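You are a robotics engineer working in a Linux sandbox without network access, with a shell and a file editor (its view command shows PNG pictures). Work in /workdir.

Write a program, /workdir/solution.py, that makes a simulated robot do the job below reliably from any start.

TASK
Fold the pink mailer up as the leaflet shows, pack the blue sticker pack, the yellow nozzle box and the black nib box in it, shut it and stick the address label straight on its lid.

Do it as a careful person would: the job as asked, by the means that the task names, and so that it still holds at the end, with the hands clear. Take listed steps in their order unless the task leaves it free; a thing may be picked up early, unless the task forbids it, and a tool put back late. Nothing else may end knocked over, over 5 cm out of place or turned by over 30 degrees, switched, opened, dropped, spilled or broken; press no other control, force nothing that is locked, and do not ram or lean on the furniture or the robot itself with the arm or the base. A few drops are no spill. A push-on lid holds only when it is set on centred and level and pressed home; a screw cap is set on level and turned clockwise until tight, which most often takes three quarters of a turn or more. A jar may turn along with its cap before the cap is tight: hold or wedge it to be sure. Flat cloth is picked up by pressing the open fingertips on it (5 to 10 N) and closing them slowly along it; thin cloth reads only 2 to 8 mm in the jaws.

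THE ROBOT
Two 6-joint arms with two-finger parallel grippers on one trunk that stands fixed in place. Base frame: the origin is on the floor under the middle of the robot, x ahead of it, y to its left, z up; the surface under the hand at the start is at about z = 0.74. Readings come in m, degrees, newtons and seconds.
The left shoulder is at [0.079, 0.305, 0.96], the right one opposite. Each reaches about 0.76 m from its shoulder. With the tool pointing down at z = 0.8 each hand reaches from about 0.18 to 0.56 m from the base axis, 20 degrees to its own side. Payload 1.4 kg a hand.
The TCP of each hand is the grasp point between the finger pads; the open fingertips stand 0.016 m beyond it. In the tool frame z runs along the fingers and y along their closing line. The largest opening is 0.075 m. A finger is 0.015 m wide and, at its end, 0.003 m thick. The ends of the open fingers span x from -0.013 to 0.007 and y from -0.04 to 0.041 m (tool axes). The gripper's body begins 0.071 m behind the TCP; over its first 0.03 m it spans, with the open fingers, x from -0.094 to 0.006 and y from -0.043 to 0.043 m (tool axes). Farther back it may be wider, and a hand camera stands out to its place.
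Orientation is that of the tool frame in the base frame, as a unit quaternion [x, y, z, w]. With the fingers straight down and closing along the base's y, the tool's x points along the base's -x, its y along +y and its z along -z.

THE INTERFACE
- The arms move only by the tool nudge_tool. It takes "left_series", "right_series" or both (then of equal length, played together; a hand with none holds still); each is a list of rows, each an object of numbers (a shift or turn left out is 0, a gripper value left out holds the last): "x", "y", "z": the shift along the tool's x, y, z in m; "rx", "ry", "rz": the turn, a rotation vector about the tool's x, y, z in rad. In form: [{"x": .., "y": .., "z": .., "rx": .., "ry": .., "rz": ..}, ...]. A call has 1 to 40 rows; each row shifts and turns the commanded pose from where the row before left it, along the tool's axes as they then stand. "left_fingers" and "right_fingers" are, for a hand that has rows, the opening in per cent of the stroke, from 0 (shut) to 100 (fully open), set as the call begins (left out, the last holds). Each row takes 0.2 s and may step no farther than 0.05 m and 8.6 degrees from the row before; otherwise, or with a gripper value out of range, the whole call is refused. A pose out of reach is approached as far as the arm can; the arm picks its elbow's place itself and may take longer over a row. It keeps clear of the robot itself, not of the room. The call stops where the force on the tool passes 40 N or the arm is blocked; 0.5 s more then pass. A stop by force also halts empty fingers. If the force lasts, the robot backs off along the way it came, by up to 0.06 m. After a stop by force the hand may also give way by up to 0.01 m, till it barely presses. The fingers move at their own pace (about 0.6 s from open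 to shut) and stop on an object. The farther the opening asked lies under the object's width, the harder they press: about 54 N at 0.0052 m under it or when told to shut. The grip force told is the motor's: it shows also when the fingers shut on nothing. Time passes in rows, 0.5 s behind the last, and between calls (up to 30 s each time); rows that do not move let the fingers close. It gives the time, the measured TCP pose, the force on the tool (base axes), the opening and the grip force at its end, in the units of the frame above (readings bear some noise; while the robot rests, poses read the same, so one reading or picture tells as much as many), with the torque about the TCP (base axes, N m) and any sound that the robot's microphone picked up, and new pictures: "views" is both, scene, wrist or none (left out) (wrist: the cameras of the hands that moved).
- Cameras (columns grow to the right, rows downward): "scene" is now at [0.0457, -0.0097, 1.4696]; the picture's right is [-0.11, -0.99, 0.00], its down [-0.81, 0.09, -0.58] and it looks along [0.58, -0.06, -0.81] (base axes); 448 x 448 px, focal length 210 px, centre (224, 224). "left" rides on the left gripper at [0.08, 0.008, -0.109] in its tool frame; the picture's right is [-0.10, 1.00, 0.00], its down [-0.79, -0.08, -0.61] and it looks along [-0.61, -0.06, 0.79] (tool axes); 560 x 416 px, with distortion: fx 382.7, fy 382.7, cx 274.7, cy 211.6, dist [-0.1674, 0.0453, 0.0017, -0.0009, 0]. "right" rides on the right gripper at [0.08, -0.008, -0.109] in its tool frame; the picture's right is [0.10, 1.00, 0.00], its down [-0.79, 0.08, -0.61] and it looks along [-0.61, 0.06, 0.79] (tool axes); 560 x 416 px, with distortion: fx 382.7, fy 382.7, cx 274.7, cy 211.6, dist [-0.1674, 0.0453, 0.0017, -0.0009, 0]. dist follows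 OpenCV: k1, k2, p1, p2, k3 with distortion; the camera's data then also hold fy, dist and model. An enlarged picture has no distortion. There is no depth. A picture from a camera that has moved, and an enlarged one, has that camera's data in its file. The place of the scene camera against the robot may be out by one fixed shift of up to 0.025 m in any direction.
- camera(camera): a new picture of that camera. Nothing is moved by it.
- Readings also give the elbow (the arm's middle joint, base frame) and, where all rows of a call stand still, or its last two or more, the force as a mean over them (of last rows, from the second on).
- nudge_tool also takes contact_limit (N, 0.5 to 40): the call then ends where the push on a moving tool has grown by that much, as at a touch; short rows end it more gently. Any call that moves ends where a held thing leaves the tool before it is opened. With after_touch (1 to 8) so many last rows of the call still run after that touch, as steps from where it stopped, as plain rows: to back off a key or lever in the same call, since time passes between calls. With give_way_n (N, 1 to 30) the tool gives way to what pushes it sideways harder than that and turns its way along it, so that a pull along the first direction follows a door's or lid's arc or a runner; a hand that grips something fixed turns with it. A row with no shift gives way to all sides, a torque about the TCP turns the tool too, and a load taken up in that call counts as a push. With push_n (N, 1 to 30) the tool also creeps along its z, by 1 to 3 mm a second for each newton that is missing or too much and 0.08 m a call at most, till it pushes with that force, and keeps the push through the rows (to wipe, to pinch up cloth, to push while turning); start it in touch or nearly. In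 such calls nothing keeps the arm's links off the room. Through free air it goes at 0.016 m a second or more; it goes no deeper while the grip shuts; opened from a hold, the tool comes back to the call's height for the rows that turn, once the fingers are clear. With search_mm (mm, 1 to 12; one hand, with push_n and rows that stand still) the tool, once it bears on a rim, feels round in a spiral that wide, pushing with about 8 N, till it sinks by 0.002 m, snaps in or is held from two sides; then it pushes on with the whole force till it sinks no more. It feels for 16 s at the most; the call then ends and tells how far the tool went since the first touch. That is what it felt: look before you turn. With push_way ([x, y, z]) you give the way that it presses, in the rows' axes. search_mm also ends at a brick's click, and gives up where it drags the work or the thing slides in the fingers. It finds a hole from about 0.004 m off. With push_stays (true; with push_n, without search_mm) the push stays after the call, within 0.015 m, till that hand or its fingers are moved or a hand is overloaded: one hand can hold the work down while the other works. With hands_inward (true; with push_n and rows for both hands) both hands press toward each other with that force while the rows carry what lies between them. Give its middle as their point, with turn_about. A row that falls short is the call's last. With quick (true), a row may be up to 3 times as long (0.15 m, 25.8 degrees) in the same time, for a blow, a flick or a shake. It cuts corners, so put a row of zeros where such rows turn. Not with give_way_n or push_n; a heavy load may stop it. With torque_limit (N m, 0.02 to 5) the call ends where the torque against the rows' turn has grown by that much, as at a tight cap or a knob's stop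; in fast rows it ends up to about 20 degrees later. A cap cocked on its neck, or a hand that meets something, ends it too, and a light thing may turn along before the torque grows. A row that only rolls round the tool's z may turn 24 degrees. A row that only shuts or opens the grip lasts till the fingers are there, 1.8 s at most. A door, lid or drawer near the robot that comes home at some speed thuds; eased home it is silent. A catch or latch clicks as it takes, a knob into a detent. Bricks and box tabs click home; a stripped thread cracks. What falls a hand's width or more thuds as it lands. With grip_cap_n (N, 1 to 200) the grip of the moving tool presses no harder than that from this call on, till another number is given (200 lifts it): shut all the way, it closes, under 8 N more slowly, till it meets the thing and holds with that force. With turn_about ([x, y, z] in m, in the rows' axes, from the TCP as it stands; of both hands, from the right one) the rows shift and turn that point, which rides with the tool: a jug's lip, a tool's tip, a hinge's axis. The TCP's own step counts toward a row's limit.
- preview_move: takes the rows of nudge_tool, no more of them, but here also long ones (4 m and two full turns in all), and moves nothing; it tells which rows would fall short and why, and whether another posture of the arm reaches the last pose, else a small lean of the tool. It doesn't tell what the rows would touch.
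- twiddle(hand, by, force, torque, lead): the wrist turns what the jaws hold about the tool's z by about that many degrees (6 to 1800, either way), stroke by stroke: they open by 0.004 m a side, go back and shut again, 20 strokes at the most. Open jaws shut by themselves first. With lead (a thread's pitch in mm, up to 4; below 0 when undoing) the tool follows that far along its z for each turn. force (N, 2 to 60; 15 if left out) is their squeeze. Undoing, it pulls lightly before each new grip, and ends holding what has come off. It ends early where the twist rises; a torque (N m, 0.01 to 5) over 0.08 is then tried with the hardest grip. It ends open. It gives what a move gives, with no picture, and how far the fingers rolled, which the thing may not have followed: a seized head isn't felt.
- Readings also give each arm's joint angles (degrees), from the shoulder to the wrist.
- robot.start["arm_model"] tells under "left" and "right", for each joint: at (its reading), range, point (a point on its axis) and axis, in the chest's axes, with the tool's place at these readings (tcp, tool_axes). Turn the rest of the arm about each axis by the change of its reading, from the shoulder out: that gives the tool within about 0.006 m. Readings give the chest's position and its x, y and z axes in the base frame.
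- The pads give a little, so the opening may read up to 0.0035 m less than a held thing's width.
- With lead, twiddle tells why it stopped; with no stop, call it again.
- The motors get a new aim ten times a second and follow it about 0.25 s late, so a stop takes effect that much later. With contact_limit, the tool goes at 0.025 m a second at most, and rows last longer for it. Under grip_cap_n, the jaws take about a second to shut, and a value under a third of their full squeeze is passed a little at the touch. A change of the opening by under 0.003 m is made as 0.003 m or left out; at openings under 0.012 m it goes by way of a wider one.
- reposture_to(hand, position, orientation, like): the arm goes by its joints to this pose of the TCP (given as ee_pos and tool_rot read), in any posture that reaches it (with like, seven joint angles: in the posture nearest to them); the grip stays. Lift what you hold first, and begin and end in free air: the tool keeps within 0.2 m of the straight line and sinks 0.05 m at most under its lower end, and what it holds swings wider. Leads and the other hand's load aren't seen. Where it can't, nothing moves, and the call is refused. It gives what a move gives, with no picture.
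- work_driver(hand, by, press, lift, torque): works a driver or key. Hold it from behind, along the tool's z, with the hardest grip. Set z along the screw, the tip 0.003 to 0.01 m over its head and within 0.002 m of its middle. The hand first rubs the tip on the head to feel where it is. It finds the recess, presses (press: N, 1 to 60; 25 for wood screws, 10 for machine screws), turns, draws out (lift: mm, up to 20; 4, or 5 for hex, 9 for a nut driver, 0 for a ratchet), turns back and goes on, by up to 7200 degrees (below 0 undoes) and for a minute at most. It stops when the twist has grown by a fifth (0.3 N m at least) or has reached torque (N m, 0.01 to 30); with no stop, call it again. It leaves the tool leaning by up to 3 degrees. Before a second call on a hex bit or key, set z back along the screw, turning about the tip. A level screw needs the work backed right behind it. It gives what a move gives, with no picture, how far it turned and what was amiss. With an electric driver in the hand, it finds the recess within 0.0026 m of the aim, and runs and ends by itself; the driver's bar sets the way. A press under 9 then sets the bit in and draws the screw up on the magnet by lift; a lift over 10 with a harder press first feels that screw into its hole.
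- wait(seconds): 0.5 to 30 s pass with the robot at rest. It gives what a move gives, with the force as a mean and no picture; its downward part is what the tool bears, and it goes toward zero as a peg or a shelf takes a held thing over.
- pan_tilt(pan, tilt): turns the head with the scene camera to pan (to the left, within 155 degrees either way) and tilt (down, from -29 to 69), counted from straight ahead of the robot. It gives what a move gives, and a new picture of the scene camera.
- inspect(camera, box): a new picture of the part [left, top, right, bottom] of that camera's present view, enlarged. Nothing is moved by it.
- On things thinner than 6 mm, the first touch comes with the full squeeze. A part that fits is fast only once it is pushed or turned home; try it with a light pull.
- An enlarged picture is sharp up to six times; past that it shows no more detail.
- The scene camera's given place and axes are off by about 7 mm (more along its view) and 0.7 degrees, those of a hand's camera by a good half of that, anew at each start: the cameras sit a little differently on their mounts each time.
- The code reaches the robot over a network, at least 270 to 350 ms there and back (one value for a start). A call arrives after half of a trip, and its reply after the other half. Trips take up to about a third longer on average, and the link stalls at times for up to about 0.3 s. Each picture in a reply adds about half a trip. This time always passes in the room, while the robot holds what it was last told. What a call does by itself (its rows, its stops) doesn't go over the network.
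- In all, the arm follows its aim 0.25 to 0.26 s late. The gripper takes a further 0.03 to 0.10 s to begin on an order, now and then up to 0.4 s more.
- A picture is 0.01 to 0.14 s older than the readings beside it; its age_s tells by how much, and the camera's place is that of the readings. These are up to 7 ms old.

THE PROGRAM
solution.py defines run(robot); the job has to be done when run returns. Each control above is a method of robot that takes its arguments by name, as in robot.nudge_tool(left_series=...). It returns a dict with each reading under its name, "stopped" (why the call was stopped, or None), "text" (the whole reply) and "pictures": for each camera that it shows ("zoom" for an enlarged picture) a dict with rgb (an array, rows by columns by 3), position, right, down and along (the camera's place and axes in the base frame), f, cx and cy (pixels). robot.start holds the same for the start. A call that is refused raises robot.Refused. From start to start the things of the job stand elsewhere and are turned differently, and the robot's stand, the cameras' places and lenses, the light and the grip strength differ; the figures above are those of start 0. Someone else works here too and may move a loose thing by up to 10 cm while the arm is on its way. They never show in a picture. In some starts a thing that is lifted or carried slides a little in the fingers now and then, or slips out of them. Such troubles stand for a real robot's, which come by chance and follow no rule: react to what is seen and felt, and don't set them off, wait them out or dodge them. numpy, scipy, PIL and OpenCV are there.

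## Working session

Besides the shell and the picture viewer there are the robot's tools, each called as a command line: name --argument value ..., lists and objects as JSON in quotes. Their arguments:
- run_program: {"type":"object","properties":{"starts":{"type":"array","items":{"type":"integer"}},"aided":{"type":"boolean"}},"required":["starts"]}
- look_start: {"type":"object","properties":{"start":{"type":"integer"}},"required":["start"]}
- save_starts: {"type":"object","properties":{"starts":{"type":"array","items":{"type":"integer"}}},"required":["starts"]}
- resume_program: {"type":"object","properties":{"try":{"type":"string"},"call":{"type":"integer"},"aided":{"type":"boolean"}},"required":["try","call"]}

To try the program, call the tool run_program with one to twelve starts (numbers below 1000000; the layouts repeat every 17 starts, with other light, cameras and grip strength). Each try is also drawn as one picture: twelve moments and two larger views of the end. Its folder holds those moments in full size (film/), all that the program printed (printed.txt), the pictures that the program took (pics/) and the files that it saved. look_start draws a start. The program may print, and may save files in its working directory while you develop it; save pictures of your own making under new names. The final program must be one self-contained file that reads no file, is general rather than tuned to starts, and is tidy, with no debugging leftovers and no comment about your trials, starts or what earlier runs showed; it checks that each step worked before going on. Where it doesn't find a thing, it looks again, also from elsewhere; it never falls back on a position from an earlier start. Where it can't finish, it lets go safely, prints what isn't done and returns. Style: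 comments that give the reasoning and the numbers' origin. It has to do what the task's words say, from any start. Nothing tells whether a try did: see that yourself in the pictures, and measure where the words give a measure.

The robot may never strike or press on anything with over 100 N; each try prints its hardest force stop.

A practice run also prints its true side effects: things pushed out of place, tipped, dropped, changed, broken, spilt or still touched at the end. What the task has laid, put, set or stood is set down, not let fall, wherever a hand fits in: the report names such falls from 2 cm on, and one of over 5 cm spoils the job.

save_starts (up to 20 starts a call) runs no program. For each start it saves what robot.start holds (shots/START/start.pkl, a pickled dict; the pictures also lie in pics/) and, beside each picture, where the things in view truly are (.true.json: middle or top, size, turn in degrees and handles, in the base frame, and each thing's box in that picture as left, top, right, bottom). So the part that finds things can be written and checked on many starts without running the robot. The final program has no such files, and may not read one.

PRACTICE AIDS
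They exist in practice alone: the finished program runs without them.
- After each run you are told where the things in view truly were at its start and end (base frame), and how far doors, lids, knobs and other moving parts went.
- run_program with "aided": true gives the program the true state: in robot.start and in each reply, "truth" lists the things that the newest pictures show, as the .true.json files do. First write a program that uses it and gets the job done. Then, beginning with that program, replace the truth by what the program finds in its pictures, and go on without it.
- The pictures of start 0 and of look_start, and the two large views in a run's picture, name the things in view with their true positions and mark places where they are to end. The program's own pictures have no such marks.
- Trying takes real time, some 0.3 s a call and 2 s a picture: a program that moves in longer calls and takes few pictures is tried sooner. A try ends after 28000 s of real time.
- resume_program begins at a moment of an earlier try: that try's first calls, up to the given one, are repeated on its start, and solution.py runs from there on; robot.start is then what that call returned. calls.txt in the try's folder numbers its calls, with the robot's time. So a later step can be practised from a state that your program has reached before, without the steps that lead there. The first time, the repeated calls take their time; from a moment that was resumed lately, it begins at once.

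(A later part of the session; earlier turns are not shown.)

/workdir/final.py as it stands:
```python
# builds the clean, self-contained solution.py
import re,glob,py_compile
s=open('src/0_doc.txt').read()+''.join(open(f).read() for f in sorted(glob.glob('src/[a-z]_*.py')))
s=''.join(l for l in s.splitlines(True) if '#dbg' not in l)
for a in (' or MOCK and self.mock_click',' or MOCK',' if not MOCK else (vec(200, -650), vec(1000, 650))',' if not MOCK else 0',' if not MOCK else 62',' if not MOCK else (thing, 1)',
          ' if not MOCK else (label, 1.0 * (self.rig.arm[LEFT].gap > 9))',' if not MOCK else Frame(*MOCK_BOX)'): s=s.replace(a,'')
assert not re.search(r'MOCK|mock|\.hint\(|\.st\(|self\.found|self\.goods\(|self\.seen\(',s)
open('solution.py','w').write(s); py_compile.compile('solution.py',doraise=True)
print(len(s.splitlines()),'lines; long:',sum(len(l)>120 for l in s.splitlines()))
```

```bash
cd /workdir && cat src/g_pack.py src/h_lid.py src/i_label.py
```

```text
# Where each thing is to lie across the box. They end 8 mm apart, which leaves room
# for a fingertip, and clear of where the lid's wings come down.
BERTHS = {"blue sticker pack": -52, "yellow nozzle box": 6, "black nib box": 58}
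LEAN = 24                               # leaning less, the hand's body meets the upright lid; more, the front wall


def way_up(thing):
    """Close to the robot the way up from a thing slants forward, past the robot's mounting plate."""
    return Z + np.clip((330 - thing.origin[0]) / 250, 0, 0.4) * U


class Packing(Folding):
    """Putting the goods into the open mailer."""

    def grasp_for(self, thing, base, width):
        """A pose that takes a thing across its width, or None if it is out of reach."""
        arm = self.rig.arm[RIGHT]
        # The hand leans along the thing: away from the mailer, or away from the robot where that is close.
        away = -V if thing.origin[0] > 280 else U
        for roll in (0, 5, -5):
            for camera in sorted((thing.rot[:, 1], -thing.rot[:, 1]), key=lambda way: -way @ away):
                height = base + 5 + abs(sin(roll)) * width / 2
                pose = Pose(thing.origin + 16 * camera + height * Z, turn(camera, roll) @ tool(camera, (camera, LEAN)))
                # The hand's own camera may yet move the aim by some 12 mm, toward the robot's body too.
                way = [pose.moved(75 * way_up(thing)), pose.moved(28 * Z), pose.moved(-3 * Z), pose.moved(-12 * U)]
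                # With the elbow bent by less than 35 degrees the forearm swings for seconds after a move.
                solved = (arm.solve(p, arm.home, 3) for p in way)
                if all(miss < 1 and joints[2] > np.radians(35) for joints, miss in solved) and self.rig.reaches(RIGHT, way):
                    return pose
        return None

    def slide_thing(self, thing, base, size):
        """Slide a thing under both fingertips to where it can be taken: toward the shoulder, or away if too close."""
        arm = self.rig.arm[RIGHT]
        way = thing.rot[:, 0] * np.sign(thing.rot[:, 0] @ (arm.points[0] - thing.origin))
        way, rot, gap = (way, tool(way, (way, 38)), 36) if thing.origin[0] > 330 else (U, tool(-U, (U, 20)), 24)
        length = 25 + next((d for d in range(5, 85, 10)
                            if self.grasp_for(Frame(*(thing.origin + d * way)[:2], thing.yaw), base, size[1])), 85)
        top = Pose(thing.origin + (base + size[2]) * Z, rot, ZERO, TIP - 6 * np.sign(rot[2, 0]) * U)
        self.rig.move(RIGHT, [top.moved(70 * way_up(thing)), top.moved(15 * Z)], gap=gap)
        self.rig.move(RIGHT, top.moved(force=-6 * Z), 5, hold=2)
        self.st('on top', RIGHT) #dbg
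        top = top.moved((arm.here(top.point).place - top.place)[2] * Z)
        self.rig.move(RIGHT, [top.moved(d * way, 2 * way - 5 * Z) for d in (0, length)], 10)
        self.st('drawn', RIGHT) #dbg
        end = arm.here(top.point)
        self.rig.move(RIGHT, [end.moved(force=-3 * Z), end, end.moved(50 * way_up(thing))], 15)
        if MOCK: self.places[[k for k, f in self.places.items() if f is thing][0]] = Frame(*(thing.origin + length * way)[:2], thing.yaw) #dbg

    def carry_in(self, name):
        arm, size, u = self.rig.arm[RIGHT], GOODS[name], BERTHS[name]
        thing, base = self.find_thing(name)
        width, wide = size[1], min(OPEN, size[1] + 24)
        pose = self.grasp_for(thing, base, width)
        if pose is None:
            return self.slide_thing(thing, base, size)
        up = way_up(thing)
        self.rig.move(RIGHT, pose.moved(75 * up), gap=wide)
        self.rig.move(RIGHT, pose.moved(60 * up), 10, hold=3, views="wrist")
        seen, score = self.spot(*self.hand_views(), name.split()[0], size, base, thing, 25) if not MOCK else (thing, 1)
        self.found(name, seen, score) #dbg
        if score < 0.2:                 # with glare on it, the black box scores 0.3
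            return
        swing = turn(Z, seen.yaw - thing.yaw)
        pose = Pose(seen.origin + swing @ (pose.place - thing.origin), swing @ pose.rot)
        if not self.rig.move(RIGHT, [pose.moved(28 * Z), pose], 12, hold=1):
            return self.rig.move(RIGHT, arm.aim.moved(60 * up))
        # The outer finger thickens upward: near a side wall the hand leans inward to clear the wall's top.
        tilt, gate = 10 * round(u / 55), self.at((235, -35, 125), tool(-V, (-V, LEAN)))
        place = self.at((u, -12, CARD + 5 + abs(sin(tilt)) * width / 2), tool(-V, (-V, LEAN), (-U, tilt)))
        held = abs(self.rig.grip(RIGHT, 0, hold=4, grip_cap_n=25) - width) < 6 or MOCK
        self.st('held', RIGHT) #dbg
        if held:
            arrived = self.rig.move(RIGHT, [pose.moved(25 * Z), pose.moved(70 * up), gate, place.moved(100 * Z)], 35, hold=1)
            self.st('over', RIGHT) #dbg
            if not arrived and arm.gap > width - 6:
                self.hop({RIGHT: place.moved(100 * Z)}, 125)
            held = arm.gap > width - 6 or MOCK
        if held:
            self.rig.move(RIGHT, [place.moved(15 * Z), place.moved(-1 * Z)], 12, hold=1)
            self.st('down', RIGHT) #dbg
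        self.rig.grip(RIGHT, width + 6 if held else wide, hold=2)
        self.rig.move(RIGHT, [arm.aim.moved(25 * Z), arm.aim.moved(105 * Z if held else 60 * up)], 25)
        if MOCK: self.mock_in.add(name) #dbg

    def inside(self, name):
        """Whether a thing lies on the mailer's floor, by the last look at the mailer."""
        if MOCK: return name in self.mock_in #dbg
        thing, score = find_block(self.view, name.split()[0], GOODS[name], CARD, self.box.origin - (30, 85, 0),
                                  self.box.origin + (30, 85, 0), self.box.yaw + np.arange(-90, 90, 6), 2.0)
        self.found(name, thing, score) #dbg
        # Print on the other things scores up to 0.3.
        return score > 0.42 or (abs(self.box.local(self.places[name].origin)) < (100, 64, 1)).all()

    def pack(self):
        for name in GOODS:
            self.achieve(f"the {name} is not packed", lambda: self.inside(name), lambda: self.carry_in(name), tries=6)


HINGE = vec(0, 64, 72.5)                # the lid's crease, once the back wall stands


def lid_point(opening, tuck=0.0, along=0.0):
    """The point `along` the tuck from its crease, with the lid `opening` degrees open and the tuck bent by `tuck`."""
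    return HINGE + 125 * vec(0, -cos(opening), sin(opening)) + along * vec(0, -cos(opening - tuck), sin(opening - tuck))


class Shutting(Packing):
    """Steps 6 and 7 of the leaflet."""

    def beside_lid(self, side, place, back=0.0, point=TIP):
        """The hand reaches in from the side, under the tuck, with a finger before and behind the lid."""
        rot = tool(side * U, (side * U, 58))
        return self.at(vec(*place) - back * rot[:, 2], rot, ZERO, point)

    def fold_wing(self, side):
        out, gap = side * U, 46
        rot, crease = tool(out, (out, 58)), vec(side * 92.5, 64, 150)
        point, hold = finger(rot, -V, gap), self.beside_lid(-side, (-side * 62, 64, 187))
        outside = self.beside_lid(-side, (-side * 62, 64, 187), 60)
        self.rig.go({side: self.beside_lid(side, (side * 180, 82, 185), 0, point), -side: outside}, gaps={side: gap, -side: 50})
        self.rig.go({side: self.beside_lid(side, (side * 125, 82, 150), 0, point), -side: hold}, 25)
        self.rig.grip(-side, 0, grip_cap_n=60)
        self.st('lid held', side, -side) #dbg
        angles = range(-15, 166, 15)
        pushes = [np.clip(a / 10, 0, 4) * (-sin(a) * out - cos(a) * V) for a in angles]
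        for part in (slice(0, 5), slice(5, 9), slice(9, 13)):
            self.rig.go({side: [self.at(crease + 36 * (cos(a) * out - sin(a) * V), rot, push, point) for a, push in zip(angles, pushes)][part],
                         -side: [hold.moved(force=self.box.rot @ (-0.7 * push - 8 * Z)) for push in pushes][part]}, 12)
            self.st('swept', side, -side) #dbg
        self.rig.go({side: self.at(crease - 36 * out - 2 * V, rot), -side: hold}, 5, {side: 0}, hold=8, grip_cap_n=20)
        self.st('clamped', side, -side) #dbg
        self.rig.grip(side, 50)
        self.rig.move(side, self.beside_lid(side, (side * 62, 62, 215)), 15)
        self.rig.grip(-side, 50)
        self.angles["wing", side] = 95
        self.hint(self.angles) #dbg
        self.rig.go({side: self.beside_lid(side, (side * 120, 62, 220)), -side: outside}, 25)
        self.st('wing', side) #dbg

    def fold_tuck(self, side):
        """Bend the tuck in a pinch. Left resting at about 55 degrees, its springback will hold the lid shut."""
        self.rig.move(side, self.beside_lid(side, (side * 120, 64, 228)), gap=50)
        self.rig.move(side, self.beside_lid(side, (side * 45, 64, 225)), 25)
        self.rig.grip(side, 0, grip_cap_n=200)
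        rot = tool(side * U, (side * U, 58))

        def bent(angle, force=8):
            # The push down the lid keeps the box from tipping or sliding.
            return self.at(side * 45 * U + lid_point(90, angle, 27.5), turn(U, angle) @ rot, -force * Z)
        self.rig.move(side, [bent(a) for a in range(0, 51, 10)])
        self.st('50', side) #dbg
        self.rig.move(side, [bent(a) for a in (60, 70, 78, 84)], hold=22)
        self.st('100', side) #dbg
        self.rig.move(side, [bent(a) for a in (74, 64, 54)] + [bent(48, 0)])
        self.angles["tuck"] = 46
        self.hint(self.angles) #dbg
        self.rig.grip(side, 30)
        aim = self.rig.arm[side].aim
        self.rig.move(side, aim.moved(-75 * aim.rot[:, 2]), 20)
        self.st('tuck', side) #dbg

    def tuck_in(self, side):
        """One fingertip on the tuck swings the lid down and bends the tuck in past the front wall,
        while the other hand stands behind the box. The second finger then pushes the lid home."""
        out, gap, opening, tuck = side * U, 62, 180 - self.angles["back"] - self.angles["lid"], self.angles["tuck"]
        back, stop = tool(-out, (-out, 48), (V, 22)), vec(0, 68, 55)

        def pose(place, lean, force=ZERO, way=-V, gap=gap):
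            rot = tool(out, (out, 32), (-V, lean))
            return self.at(place + lag, rot, force, finger(rot, way, gap))

        def on_tuck(angle, bend, lean, force=0.0, above=0.0):
            normal = vec(0, sin(angle - bend), cos(angle - bend))
            return pose(lid_point(angle, bend, 53) + (5 + above) * normal, lean, -force * normal)

        def miss():
            return self.box.local(self.rig.arm[side].aim.place) - lag - self.felt(side)
        lag, aside = ZERO, self.at((-side * 165, 70, 130), tool(-out, (-out, 45)))
        self.rig.go({side: self.way_to(side, on_tuck(opening, tuck, 14, 0, 14), 262), -side: [aside] * 3}, gaps={side: gap, -side: 0}, hold=1)
        lag = 0.8 * miss()
        self.st('over', side) #dbg
        self.hint({'lid': 85}) #dbg
        # Each state is the lid's opening, the tuck's bend, the hand's lean and its push.
        states = ((80, 50, 14, 0.5), (68, 54, 16, 1), (55, 58, 22, 1.5), (44, 61, 24, 2), (38, 64, 24, 2))
        self.rig.move(side, [on_tuck(opening, tuck, 14)] + [on_tuck(a, max(bend, tuck), lean, force)
                                                            for a, bend, lean, force in states if a < max(opening, 40)], 10, hold=1)
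        self.st('lowered', side) #dbg
        self.hint({'lid': 54, 'tuck': 64}) #dbg
        self.rig.move(-side, [self.at(stop + 18 * V + 25 * Z - 25 * out, back), self.at(stop + 8 * V, back), self.at(stop + V, back)], 25, hold=1)
        self.st('ready', side, -side) #dbg
        self.hint({'lid': 75, 'tuck': 110}) #dbg
        for way in ([(-76, 123, 24, 3.5), (-67, 118, 22, 4.5), (-59, 112, 18, 5)], [(-51, 103, 13, 5)], [(-51, 99, 13, 5)], [(-51, 84, 16, 5)]):
            self.rig.go({side: [pose(vec(0, v, z), lean, vec(0, force, -2)) for v, z, lean, force in way],
                         -side: [self.at(stop, back, (1.5 - force) * V) for *_, force in way]}, 6, hold=1)
            slid = (self.felt(-side) - stop) * (U + V)
            self.st((way[-1], miss() + slid), side, -side) #dbg
            lag = lag + (miss() + slid) * vec(0.7, 1.1, 0.8)
        self.hint({'lid': 90, 'tuck': 90}) #dbg
        self.box, lag = Frame(*self.box.world(slid)[:2], self.box.yaw), ZERO

        def on_lid(angle, lean, force):
            return pose(HINGE + 66 * vec(0, -cos(angle), sin(angle)) + 4 * Z, lean, -force * Z, V, OPEN)
        self.rig.go({side: on_lid(20, 10, 5), -side: self.at(stop + 2 * V, back)}, 6, {side: OPEN}, hold=2)
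        self.st('taken over', side, -side) #dbg
        self.rig.move(side, [on_lid(10, 6, 8), on_lid(0, 4, 12)], 5, hold=5)
        self.st('home', side, -side) #dbg
        self.rig.move(-side, [self.at(stop + 8 * V, back), self.at(stop + 18 * V + 25 * Z - 25 * out, back), aside, self.at((-side * 250, 0, 180), tool(-V, (-out, 25)))])
        self.rig.move(side, [on_lid(0, 4, 0), on_lid(10, 4, 0), on_lid(10, 4, 0).moved(110 * Z)], 15)
        self.st('released', side) #dbg
        self.angles.update(lid=90.0, tuck=88.0)

    def press_lid(self, side):
        """Push home a lid whose tuck is already inside the front wall."""
        rot = tool(-V, (-V, 10))
        places = [HINGE + 90 * vec(0, -cos(a), sin(a)) + 3 * Z for a in (35, 20, 10, 0)]
        self.hop({side: self.at(places[0], rot)}, 170, {side: 30})
        self.rig.move(side, [self.at(place, rot, -force * Z) for place, force in zip(places, (0, 4, 8, 14))], 6, hold=5)
        self.rig.move(side, [self.at(places[-1], rot), self.at(places[-1] + 100 * Z, rot)], 15)

    def shut_lid(self):
        # With its tuck outside the front wall the lid springs back to about 55 degrees.
        (self.press_lid if self.angles["lid"] > 68 else self.tuck_in)(self.near())


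LID_TOP = 74.0
LABEL_U = 18.0                          # the leaflet shows the label this far right of the lid's middle


def aside(skew):
    """A skewed hand takes the label near its corner, so that the broad part of the finger stands clear of it."""
    return min(18, 1.5 * skew)


class Labelling(Shutting):
    """Step 8 of the leaflet."""

    def label_grasp(self, label):
        """The hand's lean toward the robot and its skew against the label: the least that the wrist's roll allows."""
        arm = self.rig.arm[LEFT]
        for skew in range(0, 41, 2):
            for lean in (35, 29, 23, 18):
                pose = label.pose(vec(0, -33, 75), turn(Z, skew) @ tool(-U, (-V, lean)))
                # The wrist, 200 mm up the fingers, has to stay in front of the robot's mounting plate.
                if pose.at(-184 * Z)[0] > 175 and arm.solve(pose, arm.home, 3)[1] < 1:
                    return lean, skew
        raise Failed("the label is out of reach")

    def peel_label(self):
        """One finger lifts the label's free end from below, then the other closes on it."""
        label = self.find_label()
        lean, skew = self.label_grasp(label)
        rot, wide = turn(Z, skew) @ tool(-U, (-V, lean)), min(OPEN, 31 / sin(lean))

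        def at(v, z, gap):
            return label.pose(vec(aside(skew), v, z), rot, ZERO, finger(rot, -V, gap))

        def seen():
            frame, score = self.spot(*self.hand_views(), "white", LABEL, FEEDER, label, 20) if not MOCK else (label, 1.0 * (self.rig.arm[LEFT].gap > 9))
            self.found('address label', frame, score) #dbg
            return frame if score > 0.3 else None
        self.hop({LEFT: at(-45, 135, wide)}, 160, {LEFT: wide}, hold=1, views="wrist")
        label = seen()
        if label is None:
            return None
        self.rig.move(LEFT, at(-62, 100, wide), 20)
        # The upper finger passes 8 mm over the label. The lower one's slanting face stops 6 mm short of the label's end
        # and meets it going straight up: pushed along its length, the label would slide back onto the feeder.
        low = FEEDER + 8 - wide * sin(lean)
        short = min(-37, -51 - (30 - aside(skew)) * sin(skew) + (FEEDER - low) * sin(lean) / cos(lean))
        self.rig.move(LEFT, [at(-55, low, wide), at(short, low, wide)], 6, hold=1)
        # The free third of the label bends up at the feeder's edge, 15 mm short of its middle, and stays flat itself.
        # Jaws that shut beside that plane jerk the whole arm over to it; so they shut on it, and slowly.
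        v, z = -15 - 12 * sin(lean), FEEDER + 12 * cos(lean) + 2
        v, z = v + getattr(self, 'dn', 0) * cos(lean), z + getattr(self, 'dn', 0) * sin(lean) #dbg
        self.rig.move(LEFT, [at(-37, 70, wide), at(-34, 81, wide), at(v, z, wide)], 4, hold=1)
        for gap in np.linspace(wide, 0, 1 + int(wide / 13))[1:]:
            self.rig.move(LEFT, at(v, z, gap), gap=gap, hold=3, grip_cap_n=6)
        print('   soft', label.local(self.rig.arm[LEFT].here().place), v, z, self.rig.arm[LEFT].gap, self.rig.arm[LEFT].force, self.rig.reply['left_gripper_force']) #dbg
        for cap in (15, 200):
            self.rig.grip(LEFT, 0, grip_cap_n=cap)
        print('   hard', label.local(self.rig.arm[LEFT].here().place), self.rig.arm[LEFT].gap, self.rig.arm[LEFT].force, self.rig.reply['left_gripper_force']) #dbg
        self.rig.move(LEFT, at(-15, 120, 0), 5)
        self.rig.move(LEFT, at(-10, 175, 0), 8, hold=1, views="wrist")
        self.st('peeled', LEFT); self.goods('address label') #dbg
        return None if seen() else skew

    def stick_label(self, skew):
        """The label hangs straight from the fingers. Its far end lands first and the rest is rolled down behind it."""
        # A label that was taken askew keeps three quarters of the skew in the fingers.
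        rot, thumb = turn(Z, 0.77 * skew) @ tool(-U, (-V, 35)), tool(turn(Z, -20) @ U, (U, 43), (V, 15))

        def holding(v, z, gap=0):
            return self.at((LABEL_U + aside(skew), v, LID_TOP + z), rot, ZERO, finger(rot, -V, gap))

        def dab(v, z, force=0, u=LABEL_U):
            return self.at((u, v, LID_TOP + z), thumb, -force * Z, TIP + 6 * U)
        self.rig.go({LEFT: self.way_to(LEFT, holding(6, 92), 175), RIGHT: [dab(0, 55, 0, 200)] * 3}, gaps={RIGHT: 0})
        self.rig.move(LEFT, holding(6, 59), 6, hold=2)
        self.rig.move(LEFT, [holding(v, z) for v, z in ((-7, 43), (-15, 31), (-20, 17), (-22, 10))], 5, hold=1)
        self.st('laid', LEFT); self.goods('address label') #dbg
        # The glue clings to the lower finger, so the other hand keeps the lid down and the box in place meanwhile.
        self.rig.move(RIGHT, [dab(45, 30, 0, 110), dab(45, 12, 0, 82)], 30)
        self.rig.move(RIGHT, [dab(45, 0, 0, 82), dab(45, 0, 14, 82)], 6, hold=1)
        self.st('held', LEFT, RIGHT); self.goods('address label') #dbg
        self.rig.move(LEFT, holding(-23, 11, 16), gap=16, hold=2)
        self.insist(LEFT, holding(-62, 12, 16), 5)
        self.st('open', LEFT, RIGHT); self.goods('address label') #dbg
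        self.rig.move(LEFT, [holding(-62, 35, 16), self.at((-200, -30, 170), rot)], 25)
        self.st('left', RIGHT); self.goods('address label') #dbg
        self.rig.move(RIGHT, [dab(45, 0, 0, 82), dab(45, 12, 0, 82)]
                      + [dab(v, z, force) for v in range(36, -37, -12) for z, force in ((10, 0), (0, 9), (10, 0))], 8)
        self.rig.move(RIGHT, dab(-36, 70))
        self.st('stuck', RIGHT); self.goods('address label') #dbg

    def label_lid(self):
        for _ in range(4):
            skew = self.peel_label()
            if skew is not None:
                break
            self.rig.grip(LEFT, 40)
        else:
            raise Failed("the label does not come off the feeder")
        self.stick_label(skew)
        self.look("lid")
        if MOCK: return #dbg
        label, score = self.spot(self.view, "white", LABEL, LID_TOP, Frame(*self.box.world(LABEL_U * U)[:2], self.box.yaw), 25)
        self.found('address label', label, score) #dbg
        if score < 0.4 or abs(label.yaw - self.box.yaw) > 8:
            raise Failed("the label is not straight on the lid")
```

```bash
cd /workdir && cat src/c_eyes.py
```

```text
# Pinkness is about 0.2 on the card, 0 on anything grey and -0.09 on the green table.
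PINK, GREEN = 0.08, -0.03


class View:
    """A picture and the camera that took it. `rot` holds the picture's right, down and along."""

    def __init__(self, picture):
        self.lens = [picture["f"], picture.get("fy", picture["f"])], [picture["cx"] - 0.5, picture["cy"] - 0.5]
        self.dist = picture.get("dist", np.zeros(5))
        self.place = 1000 * np.array(picture["position"]) - TABLE
        self.rot = spin(unspin(np.column_stack([picture[key] for key in ("right", "down", "along")])))
        self.rgb = cv2.GaussianBlur(picture["rgb"].astype(np.float32), (0, 0), 0.8)
        self.light = self.rgb.sum(2) + 30
        # The cameras squeeze highlights, which bleaches sunlit card; the logarithm undoes that.
        self.hue = -np.log(1 - self.rgb.transpose(2, 0, 1) / 262)
        self.hue /= self.hue.sum(0) + 0.2
        red, green, blue = self.hue
        self.pink = red + blue - 2 * green
        self.pink[(self.rgb[..., 0] > 248) & (red > 0.95 * green)] = 2 * PINK

    def shift_by(self, motion, pivot):
        """Correct the camera's place by a shift and a rotation vector about `pivot`."""
        rot = spin(motion[3:])
        self.place, self.rot = pivot + rot @ (self.place - pivot) + motion[:3], rot @ self.rot

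    def project(self, points):
        """Pixels of world points, and whether they lie in the picture."""
        seen = (points - self.place) @ self.rot
        depth = np.maximum(seen[..., 2], 1.0)
        x, y = seen[..., 0] / depth, seen[..., 1] / depth
        k1, k2, p1, p2 = self.dist[:4]
        square = np.minimum(x * x + y * y, 2.0)
        radial = 1 + k1 * square + k2 * square * square
        pixels = np.stack([x * radial + 2 * p1 * x * y + p2 * (square + 2 * x * x),
                           y * radial + 2 * p2 * x * y + p1 * (square + 2 * y * y)], -1) * self.lens[0] + self.lens[1]
        return pixels, (depth > 20) & (pixels > 4).all(-1) & (pixels < np.array(self.light.shape[::-1]) - 5).all(-1)

    @staticmethod
    def sample(image, pixels):
        return map_coordinates(image, [pixels[..., 1], pixels[..., 0]], order=1, mode="nearest")

    def plan(self, image, height, corner, size, scale):
        """`image` drawn on the level plane at `height`; rows run along x, columns along y, from `corner`."""
        x, y = np.meshgrid(*(c + np.arange(0, s, scale) for c, s in zip(corner, size)), indexing="ij")
        pixels, seen = self.project(np.stack([x, y, np.full(x.shape, height)], -1))
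        pixels = np.where(seen[..., None], pixels, -9).astype(np.float32)
        return cv2.remap(image, pixels, None, cv2.INTER_LINEAR)


def edge_table(step=5.0):
    """Points along each panel's outline: panel, place, outward normal and the crease it lies on."""
    table = []
    for key, (_, _, _, outline) in PANELS.items():
        creases = {k: p[1:3] for k, p in PANELS.items() if p[0] and key in (k, p[0])}
        for a, b in zip(outline, np.roll(outline, -1, 0)):
            length = np.linalg.norm(b - a)
            on = [k for k, (point, axis) in creases.items()
                  if max(np.linalg.norm(cross(p - point, axis)) for p in (a, b)) < 2]
            for t in np.arange(step / 2, length - 2, step):
                point = a + (b - a) * t / length
                if not (key == "front" and abs(point[0]) < 13):     # the thumb notch
                    table.append((key, point, cross((b - a) / length, Z), on[0] if on else None))
    return table


EDGES = edge_table()


def lineage(key):
    """The creases between the floor and a panel."""
    return [key] + lineage(PANELS[key][0]) if PANELS[key][0] else []


class Mailer:
    """The mailer as it stands: its frame and the angles of its creases."""

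    def __init__(self, box, angles):
        self.box, self.angles = box, dict(angles)
        self.placed = {key: (box.rot @ rot, box.world(shift)) for key, (rot, shift) in fold(angles).items()}

    def corners(self):
        return self.box.world(np.concatenate(list(slabs(self.angles).values())))

    def hits(self, eye, points):
        """For the ray from `eye` through each point: how far away it first meets the card, in mm."""
        rays = (points - eye) / np.linalg.norm(points - eye, axis=-1, keepdims=True)
        nearest = np.full(len(points), np.inf)
        for key, (rot, shift) in self.placed.items():
            start, ways, outline = (eye - shift) @ rot, rays @ rot, PANELS[key][3]
            reach = (CARD * (start[2] > 0) - start[2]) / np.where(abs(ways[:, 2]) < 1e-6, 1e-6, ways[:, 2])
            spots = start + reach[:, None] * ways
            inside = (cross(np.roll(outline, -1, 0) - outline, spots[:, None] - outline)[..., 2] >= 0).all(1)
            nearest = np.where(inside & (reach > 0), np.minimum(nearest, reach), nearest)
        return nearest

    def edges(self, view):
        """The edges that `view` sees: panels, places, pixels, outward normals, whether card lies behind."""
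        keys, points, outward = [], [], []
        for key, point, normal, crease in EDGES:
            if crease is None or abs(self.angles.get(crease, 0)) > 30:
                rot, shift = self.placed[key]
                facing = (view.place - shift) @ rot[:, 2] > 0
                keys.append(key)
                points.append(rot @ (point + CARD * facing * Z) + shift)
                outward.append((rot @ normal, rot @ cross(Z, normal)))
        points, outward = np.array(points), np.array(outward)
        pixels, seen = view.project(points)
        across, along = (view.project(points + outward[:, i])[0] - pixels for i in (0, 1))
        normals = along[:, ::-1] * [1, -1] / (np.linalg.norm(along, axis=1, keepdims=True) + 1e-9)
        slant = (across * normals).sum(1)
        normals *= np.sign(slant)[:, None]
        distance = np.linalg.norm(points - view.place, axis=1)
        # A panel seen nearly edge-on shows its cut edge instead of a face.
        seen &= abs(slant) > 0.2 * view.lens[0][0] / distance
        seen &= self.hits(view.place, points - 2 * outward[:, 0]) > distance - 8
        backed = np.isfinite(self.hits(view.place, points + 6 * outward[:, 0]))
        return [k for k, s in zip(keys, seen) if s], points[seen], pixels[seen], normals[seen], backed[seen]


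def edge_offsets(view, pixels, normals, backed, reach):
    """How many pixels outside the expected edge the card ends, and where such an edge was found."""
    steps = np.arange(-reach - 5, reach + 5.1, 0.5)
    line = pixels[:, None] + normals[:, None] * steps[:, None]
    pink, light, red = (view.sample(image, line) for image in (view.pink, view.light, view.rgb[..., 0]))

    def at(profile, shift):
        return profile[:, 10 + 2 * shift:len(steps) - 10 + 2 * shift]
    drop = (at(red, -1) - at(red, 1)) / (at(red, -3) + 20)
    # The hands are grey and dark: their outline in front of the card is no edge of the card.
    open_table = (at(pink, 5) < GREEN) | ((at(pink, 5) < PINK / 2) & (at(light, 5) > 0.6 * at(light, -3)))
    strength = (at(pink, -3) > PINK) * np.where(backed[:, None], abs(drop) * (at(pink, 3) > PINK), drop * open_table)
    best = (strength * (1 - 0.5 * abs(at(steps[None], 0)) / reach)).argmax(1).clip(1, strength.shape[1] - 2)
    before, peak, after = (strength[np.arange(len(best)), best + i] for i in (-1, 0, 1))
    fine = (0.25 * (after - before) / np.maximum(2 * peak - before - after, 1e-3)).clip(-0.5, 0.5)
    return steps[best + 10] + fine, peak > 0.05


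def fit_mailer(mailer, views, slack, box_slack=0.0, creases=None, reach=(8, 5, 3, 2, 2), backed_too=True):
    """Fit the mailer's edges to those in `views`, searching `reach` mm to either side in each round.

    The slacks say how far the cameras (mm, rad), the box (mm) and the `creases` (degrees) may be off.
    Returns the fitted mailer, the last round's information matrix and the share of edges found.
    """
    creases = creases or {}
    names = list(creases)
    prior = np.r_[box_slack, box_slack, box_slack / 150, np.radians(list(creases.values())),
                  np.tile(np.repeat(slack, 3), len(views))] + 1e-6
    total, first = np.zeros(len(prior)), 3 + len(names)
    for radius in reach:
        rows, offsets, owners, expected = [], [], [], []
        for i, view in enumerate(views):
            keys, points, pixels, normals, backed = mailer.edges(view)
            if not keys:
                continue
            grad = np.column_stack([((view.project(points + e)[0] - pixels) * normals).sum(1) for e in np.eye(3)])
            scale = np.linalg.norm(grad, axis=1)
            offset, found = edge_offsets(view, pixels, normals, backed, max(3.0, round(radius * np.median(scale))))
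            found &= backed_too | ~backed
            row = np.zeros((len(keys), len(prior)))
            row[:, :2], row[:, 2] = grad[:, :2], cross(points - mailer.box.origin, grad)[:, 2]
            for j, name in enumerate(names):
                rot, shift = mailer.placed[name]
                moves = [name in lineage(key) for key in keys]
                row[:, 3 + j] = moves * (cross(points - rot @ PANELS[name][1] - shift, grad) @ rot @ PANELS[name][2])
            row[:, first + 6 * i:first + 6 * i + 6] = -np.c_[grad, cross(points - view.place, grad)]
            rows.append((row / scale[:, None])[found])
            offsets.append((offset / scale)[found])
            owners += [key for key, f in zip(keys, found) if f]
            expected += keys
        if len(owners) < 12:
            return mailer, np.diag(prior ** -2), {}
        rows, offsets, step = np.concatenate(rows), np.concatenate(offsets), np.zeros(len(prior))
        # Cauchy weights, tightened step by step; neighbouring points share their error of about 1 mm.
        for width in np.geomspace(radius, max(0.5, radius / 5), 6):
            weights = 1 / (1 + ((offsets - rows @ step) / width) ** 2) / max(1.0, width) ** 2
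            information = rows.T @ (weights[:, None] * rows) + np.diag(prior ** -2)
            step = np.linalg.solve(information, rows.T @ (weights * offsets) - total / prior ** 2)
        total += step
        turned = {name: mailer.angles.get(name, 0) + np.degrees(s) for name, s in zip(names, step[3:])}
        mailer = Mailer(Frame(*(mailer.box.origin[:2] + step[:2]), mailer.box.yaw + np.degrees(step[2])),
                        {**mailer.angles, **turned})
        for view, motion in zip(views, step[first:].reshape(-1, 6)):
            view.shift_by(motion, view.place)
    fitting = [key for key, close in zip(owners, abs(offsets - rows @ step) < 1.5) if close]
    return mailer, information, {key: (fitting.count(key), expected.count(key)) for key in set(expected)}


def match_outline(mailer, views, shift, swing):
    """Slide (by up to `shift` mm) and turn the mailer till pink lies inside its outline and none outside."""
    spread = max(4.0, shift / 5)
    grid = np.stack(np.meshgrid(*[np.arange(-shift, shift + 1, spread)] * 2, [0.0]), -1).reshape(-1, 1, 3)
    turns = np.arange(-swing, swing + 0.1, min(swing, spread / 2.5))
    scores = np.zeros((len(turns), len(grid)))
    for view in views:
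        _, points, _, normals, backed = mailer.edges(view)
        points, normals = points[~backed][::2] - mailer.box.origin, normals[~backed][::2]
        if len(points):
            margin = spread * view.lens[0][0] / np.linalg.norm(mailer.box.origin - view.place)
            colour = cv2.GaussianBlur(1.0 * (view.pink > PINK) - (view.pink < GREEN), (0, 0), margin / 2)
            for i, angle in enumerate(turns):
                pixels, seen = view.project(points @ turn(Z, angle).T + mailer.box.origin + grid)
                inner, outer = (view.sample(colour, pixels + s * margin * normals) for s in (-1, 1))
                scores[i] += ((inner.clip(0) * (-outer).clip(0)) * seen).sum(1)
    i, j = np.unravel_index(scores.argmax(), scores.shape)
    return Mailer(Frame(*(mailer.box.origin + grid[j, 0])[:2], mailer.box.yaw + turns[i]), mailer.angles)


def agreement(mailer, view, crease):
    """How well the panels beyond a crease explain a picture: by the card's silhouette, by the flutes
    that show as dashes in their cut edges, and by the change of shade where they lie before other card."""
    mask = np.zeros(view.pink.shape, np.uint8)
    for corners in slabs(mailer.angles).values():
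        cv2.fillConvexPoly(mask, cv2.convexHull(np.rint(8 * view.project(mailer.box.world(corners))[0]).astype(np.int32)), 1, shift=3)
    scale = view.lens[0][0] / np.linalg.norm(mailer.box.origin - view.place)
    area = (1.0 * (view.pink > PINK) - (view.pink < GREEN))[mask > 0].sum() / scale ** 2
    own = [(*mailer.placed[key], point, normal) for key, point, normal, on in EDGES if on is None and crease in lineage(key)]
    points, outward, along = np.array([(rot @ (point + CARD / 2 * Z) + shift, rot @ normal, rot @ cross(Z, normal))
                                       for rot, shift, point, normal in own]).transpose(1, 0, 2)
    distance = np.linalg.norm(view.place - points, axis=1)
    seen = ((view.place - points) * outward).sum(1) > 0.3 * distance
    seen &= mailer.hits(view.place, points + 2 * outward) > distance - 8
    lines = (points[:, None, None] + along[:, None, None] * np.arange(-5, 6)[:, None]
             + cross(outward, along)[:, None, None] * np.arange(-2, 3)[:, None, None])
    steps = np.diff(np.log(view.sample(view.light, view.project(lines[seen])[0])))
    dashes = np.minimum(steps.clip(0).sum(2), (-steps).clip(0).sum(2)).max(1)
    keys, _, pixels, normals, backed = mailer.edges(view)
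    mine = backed & np.array([crease in lineage(key) for key in keys], bool)
    shades = np.log(view.sample(view.light, pixels[mine, None] + normals[mine, None] * scale * np.arange(-3, 4, 2)[:, None]))
    return area / 60 + 2 * (np.minimum(dashes / 0.3, 1) - 0.25).sum() + (np.minimum(np.ptp(shades, axis=1) / 0.2, 1) - 0.5).sum()


def track(mailer, view, choices):
    """Fit the mailer to a picture. `choices` lists, for each crease that may have changed, the angles to try.

    Returns the mailer and the share of its edges that were found where they should be.
    """
    mailer = fit_mailer(mailer, [view], (0, 0), 15, dict.fromkeys(mailer.angles, 8), (12, 8, 5, 3))[0]
    for crease, angles in choices.items():
        mailer = max((Mailer(mailer.box, {**mailer.angles, crease: angle}) for angle in angles),
                     key=lambda guess: agreement(guess, view, crease))
    mailer, _, counts = fit_mailer(mailer, [view], (0, 0), 10, dict.fromkeys(mailer.angles, 4), (6, 4, 3, 2))
    found, expected = np.sum([(0, 1), *counts.values()], 0)
    return mailer, found / expected


def find_blank(view):
    """The flat blank anywhere on the table, by laying its shape over a plan of the pink areas."""
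    scale, corner = 5, (-150, -800)
    pink = view.plan(1.0 * (view.pink > PINK) - (view.pink < GREEN), CARD, corner, (1300, 1600), scale)
    best = (0.0, None)
    for yaw in range(-180, 180, 4):
        shape = np.zeros((141, 141), np.float32)
        for _, _, _, outline in PANELS.values():
            cv2.fillConvexPoly(shape, np.rint(Frame(0, 0, yaw).world(outline)[:, 1::-1] / scale + 70).astype(int), 1)
        shape = 2 * shape - cv2.dilate(shape, np.ones((9, 9)))
        score, (column, row) = cv2.minMaxLoc(cv2.matchTemplate(pink.astype(np.float32), shape, cv2.TM_CCORR))[1::2]
        if score > best[0]:
            best = score, Frame(corner[0] + scale * (row + 70), corner[1] + scale * (column + 70), yaw)
    # In full view the blank and the table around it score about 6000.
    return best[1] if best[0] > 2000 else None


class HandView(View):
    """A hand camera's picture, placed by the arm's calibration instead of its bare readings."""

    def __init__(self, picture, arm):
        super().__init__(picture)
        self.arm, self.joints, self.reading, self.gap = arm, arm.joints, arm.reading, arm.gap
        self.on_tool = (self.place - arm.reading[0]) @ arm.reading[1], arm.reading[1].T @ self.rot
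        self.seat()

    def seat(self):
        self.tool = place, rot = self.arm.true_pose(self.joints, self.reading)
        self.place = place + rot @ (self.on_tool[0] + self.arm.mount[:3]) + self.arm.longer * Z
        self.rot = rot @ spin(self.arm.mount[3:]) @ self.on_tool[1]

    def tips(self):
        """The pixels at which the front corners of the two fingertips should be."""
        corners = [TIP + vec(6, side * (self.gap / 2 + 1.5), 0) for side in NAME]
        return self.project(corners @ self.tool[1].T + self.tool[0])[0]


def seen_tips(views):
    """The apexes of the dark fingers in a hand's pictures; they stay put while the background changes."""
    light = np.percentile([view.light for view in views], 75, axis=0).astype(np.float32)
    found = []
    for left, top in (views[0].tips() - [26, 24]).astype(int):
        window = cv2.resize(light[top:top + 64, left:left + 52], None, fx=4, fy=4, interpolation=cv2.INTER_CUBIC)
        dark = window < (np.percentile(window, 8) + np.median(window[:40])) / 2
        _, labels, stats, _ = cv2.connectedComponentsWithStats(dark.astype(np.uint8))
        label = 1 + stats[1:, 4].argmax()
        row = stats[label, 1]
        columns = np.nonzero(labels[min(row + 10, 255)] == label)[0]
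        # 2.5 px under its apex a finger is 9 px wide; any other shape is something else.
        good = 28 <= len(columns) <= 44
        found.append((left + columns.mean() / 4 - 0.4, top + row / 4 - 0.5) if good else (np.nan, np.nan))
    return np.array(found)


def calibrate(arms, views, box):
    """Fit the arms' errors and the blank's frame to pictures of the flat blank and of the fingertips.

    Returns the frame and by how many mm each picture disagrees with the fitted model.
    """
    # The spreads of joint offsets, shoulder place and camera mount, and of the blank's first estimate.
    prior = np.r_[np.tile(np.r_[np.radians([1.5] * 3 + [3] * 3), [6.0] * 3, [3.0] * 3, [0.008] * 3], 2), 20, 20, 3]
    tips = {arm: seen_tips([view for view in views if view.arm is arm]) for arm in arms}
    firsts = {view.arm: view for view in views}

    def apply(values):
        for arm, own in zip(arms, values[:30].reshape(2, 15)):
            arm.offsets, arm.shift, arm.mount = own[:6], own[6:9], own[9:]
        for view in views:
            view.seat()
        return Frame(*(box.origin[:2] + values[-3:-1]), box.yaw + values[-1])

    def errors(values):
        frame = apply(values)
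        return [np.r_[frame.world(place) - view.place, unspin(frame.rot @ rot @ view.rot.T)]
                for view, place, rot, _ in measured]

    def residuals(values):
        poses = [whiten @ error for error, (*_, whiten) in zip(errors(values), measured)]
        fingers = [2 * np.nan_to_num(firsts[arm].tips() - tips[arm]).ravel() for arm in arms]
        return np.concatenate([*poses, *fingers, values / prior])

    values = np.zeros(len(prior))
    for first_round in (True, False, False):
        blank, measured = Mailer(apply(values), {}), []
        for view in views:
            start = match_outline(blank, [view], 55, 8) if first_round else blank
            slack, reach = ((15, 0.06), (14, 10, 6, 3, 2, 2)) if first_round else ((5, 0.02), (6, 4, 2, 2))
            _, information, share = fit_mailer(start, [view], slack, reach=reach, backed_too=False)
            if sum(found for found, _ in share.values()) >= 40:
                # Edges are found to 0.3 mm, and the arm's model holds to about 0.7 mm and 0.15 degrees.
                spread = 0.1 * np.linalg.inv(information)[3:, 3:] + np.diag([0.7] * 3 + [0.0025] * 3) ** 2
                measured.append((view, start.box.local(view.place), start.box.rot.T @ view.rot,
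                                 np.linalg.inv(np.linalg.cholesky(spread))))
        values = least_squares(residuals, values, x_scale=prior, loss="soft_l1" if first_round else "cauchy",
                               f_scale=3.0, max_nfev=12).x
    return apply(values), [(view, np.linalg.norm(error[:3])) for error, (view, *_) in zip(errors(values), measured)]


def likeness(view, colour):
    """How well each pixel fits a colour, from 0 to 1. The ramps begin where board and table end."""
    def ramp(values, none, full):
        return ((values - none) / (full - none)).clip(0, 1)
    red, green, blue = view.hue
    if colour == "blue":
        return ramp(blue - np.maximum(red, green), 0.02, 0.12)
    if colour == "yellow":              # the board is orange: much like yellow, but redder
        return ramp(green - blue - 0.5 * (red - green - 0.1).clip(0), 0.11, 0.21)
    if colour == "white":               # bright even in its weakest channel; where that is saturated, pink is not real
        least = view.rgb.min(2)
        bright = np.log((least + 15) / (np.percentile(least, 98.5) + 15))
        return ramp(bright, -1, -0.1) * (1 - 0.7 * ramp(view.pink, 0.05, 0.15) * (least < 240))
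    # Gloss can make black as bright as the table, but never as green.
    bright = np.log(view.light / np.median(view.light))
    grey = ramp(red - blue, 0.2, 0.1) * ramp(blue - red, 0.16, 0.08) * ramp(view.pink, 0.14, 0.07)
    return grey * (ramp(view.pink, -0.06, -0.02) * ramp(bright, 0.5, 0.1) + ramp(bright, -0.1, -0.7)) / 2


def find_block(view, colour, size, base, low, high, yaws, scale, avoid=()):
    """A block of a colour and size (length, width, height) that stands at height `base`
    between `low` and `high`, but not at the places to `avoid`.

    Returns its frame, with V along its length, and by how much it stands out: 1 at best.
    """
    length, width, height = size
    reach, image = int((np.hypot(length, width) / 2 + 8) / scale), likeness(view, colour)
    corner, extent = low[:2] - reach * scale, (high - low)[:2].clip(0) + (2 * reach + 0.5) * scale
    # Closing wipes out the print. Its side faces show in one plan or the other, but not in both.
    top, foot = (cv2.morphologyEx(view.plan(image, z, corner, extent, scale),
                                  cv2.MORPH_CLOSE, np.ones((int(13 / scale) | 1,) * 2)) for z in (base + height, base))
    x, y = scale * np.mgrid[-reach:reach + 1, -reach:reach + 1].astype(np.float32)
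    best = (None, -np.inf)
    for yaw in yaws:
        beyond = np.maximum(abs(x * cos(yaw) + y * sin(yaw)) - length / 2, abs(y * cos(yaw) - x * sin(yaw)) - width / 2)
        inside, outline = ((0.5 + (margin - beyond) / scale).clip(0, 1).astype(np.float32) for margin in (0, 8))
        score = (cv2.matchTemplate(top, inside / inside.sum(), cv2.TM_CCORR)
                 - cv2.matchTemplate(np.minimum(top, foot), (outline - inside) / (outline - inside).sum(), cv2.TM_CCORR))
        for place in avoid:
            cv2.circle(score, ((place[:2] - corner) / scale - reach)[::-1].astype(int).tolist(), int(60 / scale), -1, -1)
        peak, (column, row) = cv2.minMaxLoc(score)[1::2]
        if peak > best[1]:
            best = Frame(*(corner + scale * vec(row + reach, column + reach)), yaw), peak
    return best


def find_table(view):
    """The near right and the far left corner of the table top."""
    scale, corner, size = 4, vec(140, -900), vec(1000, 1800)
    pink = cv2.blur(view.plan(view.pink, 0, corner, size, scale), (3, 3))
    bare = cv2.morphologyEx((pink < 0.8 * GREEN).astype(np.uint8), cv2.MORPH_OPEN, np.ones((7, 7)))
    low, high = (scale * vec(*(np.median(mask.argmax(axis)[mask.sum(axis) > 60]) for axis in (0, 1)))
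                 for mask in (bare, bare[::-1, ::-1]))
    return corner + low, corner + size - high


def choose_place(view, box, edge, label, goods):
    """The frame in which the blank and the hands have most room to work."""
    def gaps(points, frame, middle, half):
        beyond = abs(frame.local(points) - middle)[:, :2] - half
        return np.linalg.norm(beyond.clip(0), axis=1) + beyond.max(1).clip(max=0)
    # The leaflet's stand is whatever lies behind the blank and is not table.
    scale, corner = 4, vec(560, -500)
    stand = (cv2.blur(view.plan(view.pink, 0, corner, (320, 1000), scale), (3, 3)) > GREEN).astype(np.uint8)
    for _, _, _, outline in PANELS.values():
        cv2.fillConvexPoly(stand, np.rint((box.world(outline)[:, 1::-1] - corner[::-1]) / scale).astype(int), 0)
    room = scale * cv2.distanceTransform(1 - cv2.morphologyEx(stand, cv2.MORPH_OPEN, np.ones((9, 25))), cv2.DIST_L2, 3)
    outline = np.array([point for _, point, _, _ in EDGES][::4])
    tips = vec([-268, 0, 0], [268, 0, 0])
    hands = np.array([(s * u, v, 0) for s in NAME for u, v in ((290, -10), (295, 40), (295, 90), (215, 130), (215, 180))])
    # The hand that lifts the front wall has to stay 212 mm out, clear of the robot's mounting plate.
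    # It needs table to stand on in front of the wall, or else the wall must overhang the table.
    depths = [x for x in range(366, 500, 4) if x - 135 > edge + 18 or edge - 54 < x - 135 < edge - 16]

    def cost(frame):
        card = frame.world(outline)
        # The feeder stands 75 mm high and is in the hands' way. The board is low; it ends 65 by 43 mm from each thing.
        # With upright fingers a hand reaches its back ear up to 500 mm from the shoulder.
        lacks = [24 - gaps(frame.world(hands), label, 38 * V, 60).min(), 15 - gaps(card, label, 38 * V, 60).min(),
                 2 * (max(np.linalg.norm(frame.world((s * 130, 92, 0)) - (79, -s * 305, 0)) for s in NAME) - 498),
                 10 - map_coordinates(room, ((card[:, :2] - corner) / scale).T, order=1, cval=99).min()]
        for points, wanted in ((card, 10), (frame.world(tips), 12)):
            lacks.append(wanted - min(gaps(points, thing, ZERO, (43, 65)).min() for thing in goods))
        return 0.1 * frame.origin[0] + (frame.origin[1] / 50) ** 2 + (frame.yaw / 3) ** 2 + ((vec(*lacks).clip(0) / 3) ** 2).sum()
    return min((Frame(x, y, yaw) for x in depths[:12] for y in range(-190, 131, 6) for yaw in (-8, -4, 0, 4, 8)), key=cost)
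```

```bash
cd /workdir && python3 final.py && awk 'length>120 {print NR": "$0}' solution.py
```

```text
1664 lines; long: 39
581:         cv2.fillConvexPoly(mask, cv2.convexHull(np.rint(8 * view.project(mailer.box.world(corners))[0]).astype(np.int32)), 1, shift=3)
584:     own = [(*mailer.placed[key], point, normal) for key, point, normal, on in EDGES if on is None and crease in lineage(key)]
596:     shades = np.log(view.sample(view.light, pixels[mine, None] + normals[mine, None] * scale * np.arange(-3, 4, 2)[:, None]))
597:     return area / 60 + 2 * (np.minimum(dashes / 0.3, 1) - 0.25).sum() + (np.minimum(np.ptp(shades, axis=1) / 0.2, 1) - 0.5).sum()
749:                  - cv2.matchTemplate(np.minimum(top, foot), (outline - inside) / (outline - inside).sum(), cv2.TM_CCORR))
751:             cv2.circle(score, ((place[:2] - corner) / scale - reach)[::-1].astype(int).tolist(), int(60 / scale), -1, -1)
781:     hands = np.array([(s * u, v, 0) for s in NAME for u, v in ((290, -10), (295, 40), (295, 90), (215, 130), (215, 180))])
795:         return 0.1 * frame.origin[0] + (frame.origin[1] / 50) ** 2 + (frame.yaw / 3) ** 2 + ((vec(*lacks).clip(0) / 3) ** 2).sum()
796:     return min((Frame(x, y, yaw) for x in depths[:12] for y in range(-190, 131, 6) for yaw in (-8, -4, 0, 4, 8)), key=cost)
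891:             pose = Pose(vec(np.clip(middle[0] - 110, 250, 380), -side * np.clip(-side * middle[1], 0, 480), 300), tool(-U))
912:             for u, v, z, swing, forward, outward in ((130, 70, 170, 0, 5, 10), (110, 110, 130, 0, 35, 12), (140, -20, 125, 0, 0, 28),
913:                                                      (100, 20, 150, 45, 18, 18), (90, -20, 125, 90, 5, 30), (105, -40, 190, 80, 12, 12)):
914:                 self.rig.go({s: stand.pose(vec(s * u, v, z), tool(turn(Z, s * swing) @ -V, (-V, forward), (s * U, outward)))
949:                 best = max(best, track(match_outline(guess, [view], shift, swing), view, choices), key=lambda found: found[1])
988:         around = view.sample(view.pink, view.project(thing.world([(u * (size[1] / 2 + 14), v, 0) for u in NAME for v in (-25, 0, 25)]))[0])
1046:             self.rig.move(side, [arm.aim.moved(force=arm.aim.force / 3), arm.aim.moved(self.box.rot @ (8 * Z - 30 * inward))], 12)
1069:         self.rig.move(side, [on_edge(max(a, start + 1), push * share) for a, share in ((56, 0.9), (67, 0.75), (78, 0.65))], 10)
1073:         self.rig.move(side, [on_face(a) for a in (min(150, end), 120, 90)] + [at(height * Z - 25 * inward) for height in (radius, 95)], 25)
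1098:         self.rig.go({s: [Pose(p, rot[s], -12 * Z), Pose(p, rot[s]), Pose(p + 30 * Z, rot[s])] for s, p in ends.items()}, 12)
1105:             return abs(miss[0]) < slack and abs(miss[1]) < 2 * slack and abs(wrap(self.box.yaw - target.yaw)) < slack / 2
1123:         self.hop({side: self.at(far + 8 * Z, rot, ZERO, point), -side: self.at((-side * 200, 0, 150), tool(-V, (-side * U, 15)))},
1143:         self.take_stand(side, self.at((u, -111 - angle / 2, 50 + angle / 2), rot), (side * 3, 28), hold, 30, 60 + angle / 2)
1174:         self.take_stand(side, self.at((side * 220, 0, 40 + self.angles.get(("inner", side), 0)), rot), (-side * 12, -5), hold, 22, 130)
1181:         self.rig.move(side, [self.at((side * (103 + 118 * cos(a)), 0, 118 * sin(a)), tool(-V, (out, min(25, 8 + a / 2))))
1199:         self.hop({hand: on_ear(hand, slant, start, 45) for hand, slant, start, _ in grips[:2]}, 130, {LEFT: 36, RIGHT: 36})
1209:                 aside = on_ear(-hand, 30, 57, 60) if i == 1 else self.at((-hand * 170, 0, 130), tool(-V, (-V, 30), (-hand * U, 20)))
1294:         self.rig.go({s: [grip, self.at(start.local(grip.place), start.rot.T @ grip.rot)] for s, grip in grips.items()}, 15, hold=1)
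1327:                 if all(miss < 1 and joints[2] > np.radians(35) for joints, miss in solved) and self.rig.reaches(RIGHT, way):
1368:             arrived = self.rig.move(RIGHT, [pose.moved(25 * Z), pose.moved(70 * up), gate, place.moved(100 * Z)], 35, hold=1)
1410:         self.rig.go({side: self.beside_lid(side, (side * 180, 82, 185), 0, point), -side: outside}, gaps={side: gap, -side: 50})
1416:             self.rig.go({side: [self.at(crease + 36 * (cos(a) * out - sin(a) * V), rot, push, point) for a, push in zip(angles, pushes)][part],
1460:         self.rig.go({side: self.way_to(side, on_tuck(opening, tuck, 14, 0, 14), 262), -side: [aside] * 3}, gaps={side: gap, -side: 0}, hold=1)
1465:                                                             for a, bend, lean, force in states if a < max(opening, 40)], 10, hold=1)
1466:         self.rig.move(-side, [self.at(stop + 18 * V + 25 * Z - 25 * out, back), self.at(stop + 8 * V, back), self.at(stop + V, back)], 25, hold=1)
1467:         for way in ([(-76, 123, 24, 3.5), (-67, 118, 22, 4.5), (-59, 112, 18, 5)], [(-51, 103, 13, 5)], [(-51, 99, 13, 5)], [(-51, 84, 16, 5)]):
1478:         self.rig.move(-side, [self.at(stop + 8 * V, back), self.at(stop + 18 * V + 25 * Z - 25 * out, back), aside, self.at((-side * 250, 0, 180), tool(-V, (-out, 25)))])
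1585:         label, score = self.spot(self.view, "white", LABEL, LID_TOP, Frame(*self.box.world(LABEL_U * U)[:2], self.box.yaw), 25)
1598:         self.achieve(f"the {name} panel is not folded", lambda: self.angles.get(crease, 0) >= least, action, crease, *others, tries=tries)
1638:             ("fold the front wall", partial(self.flat_step, "front", 70, lambda: self.fold_front(self.near()), tries=7)),
```

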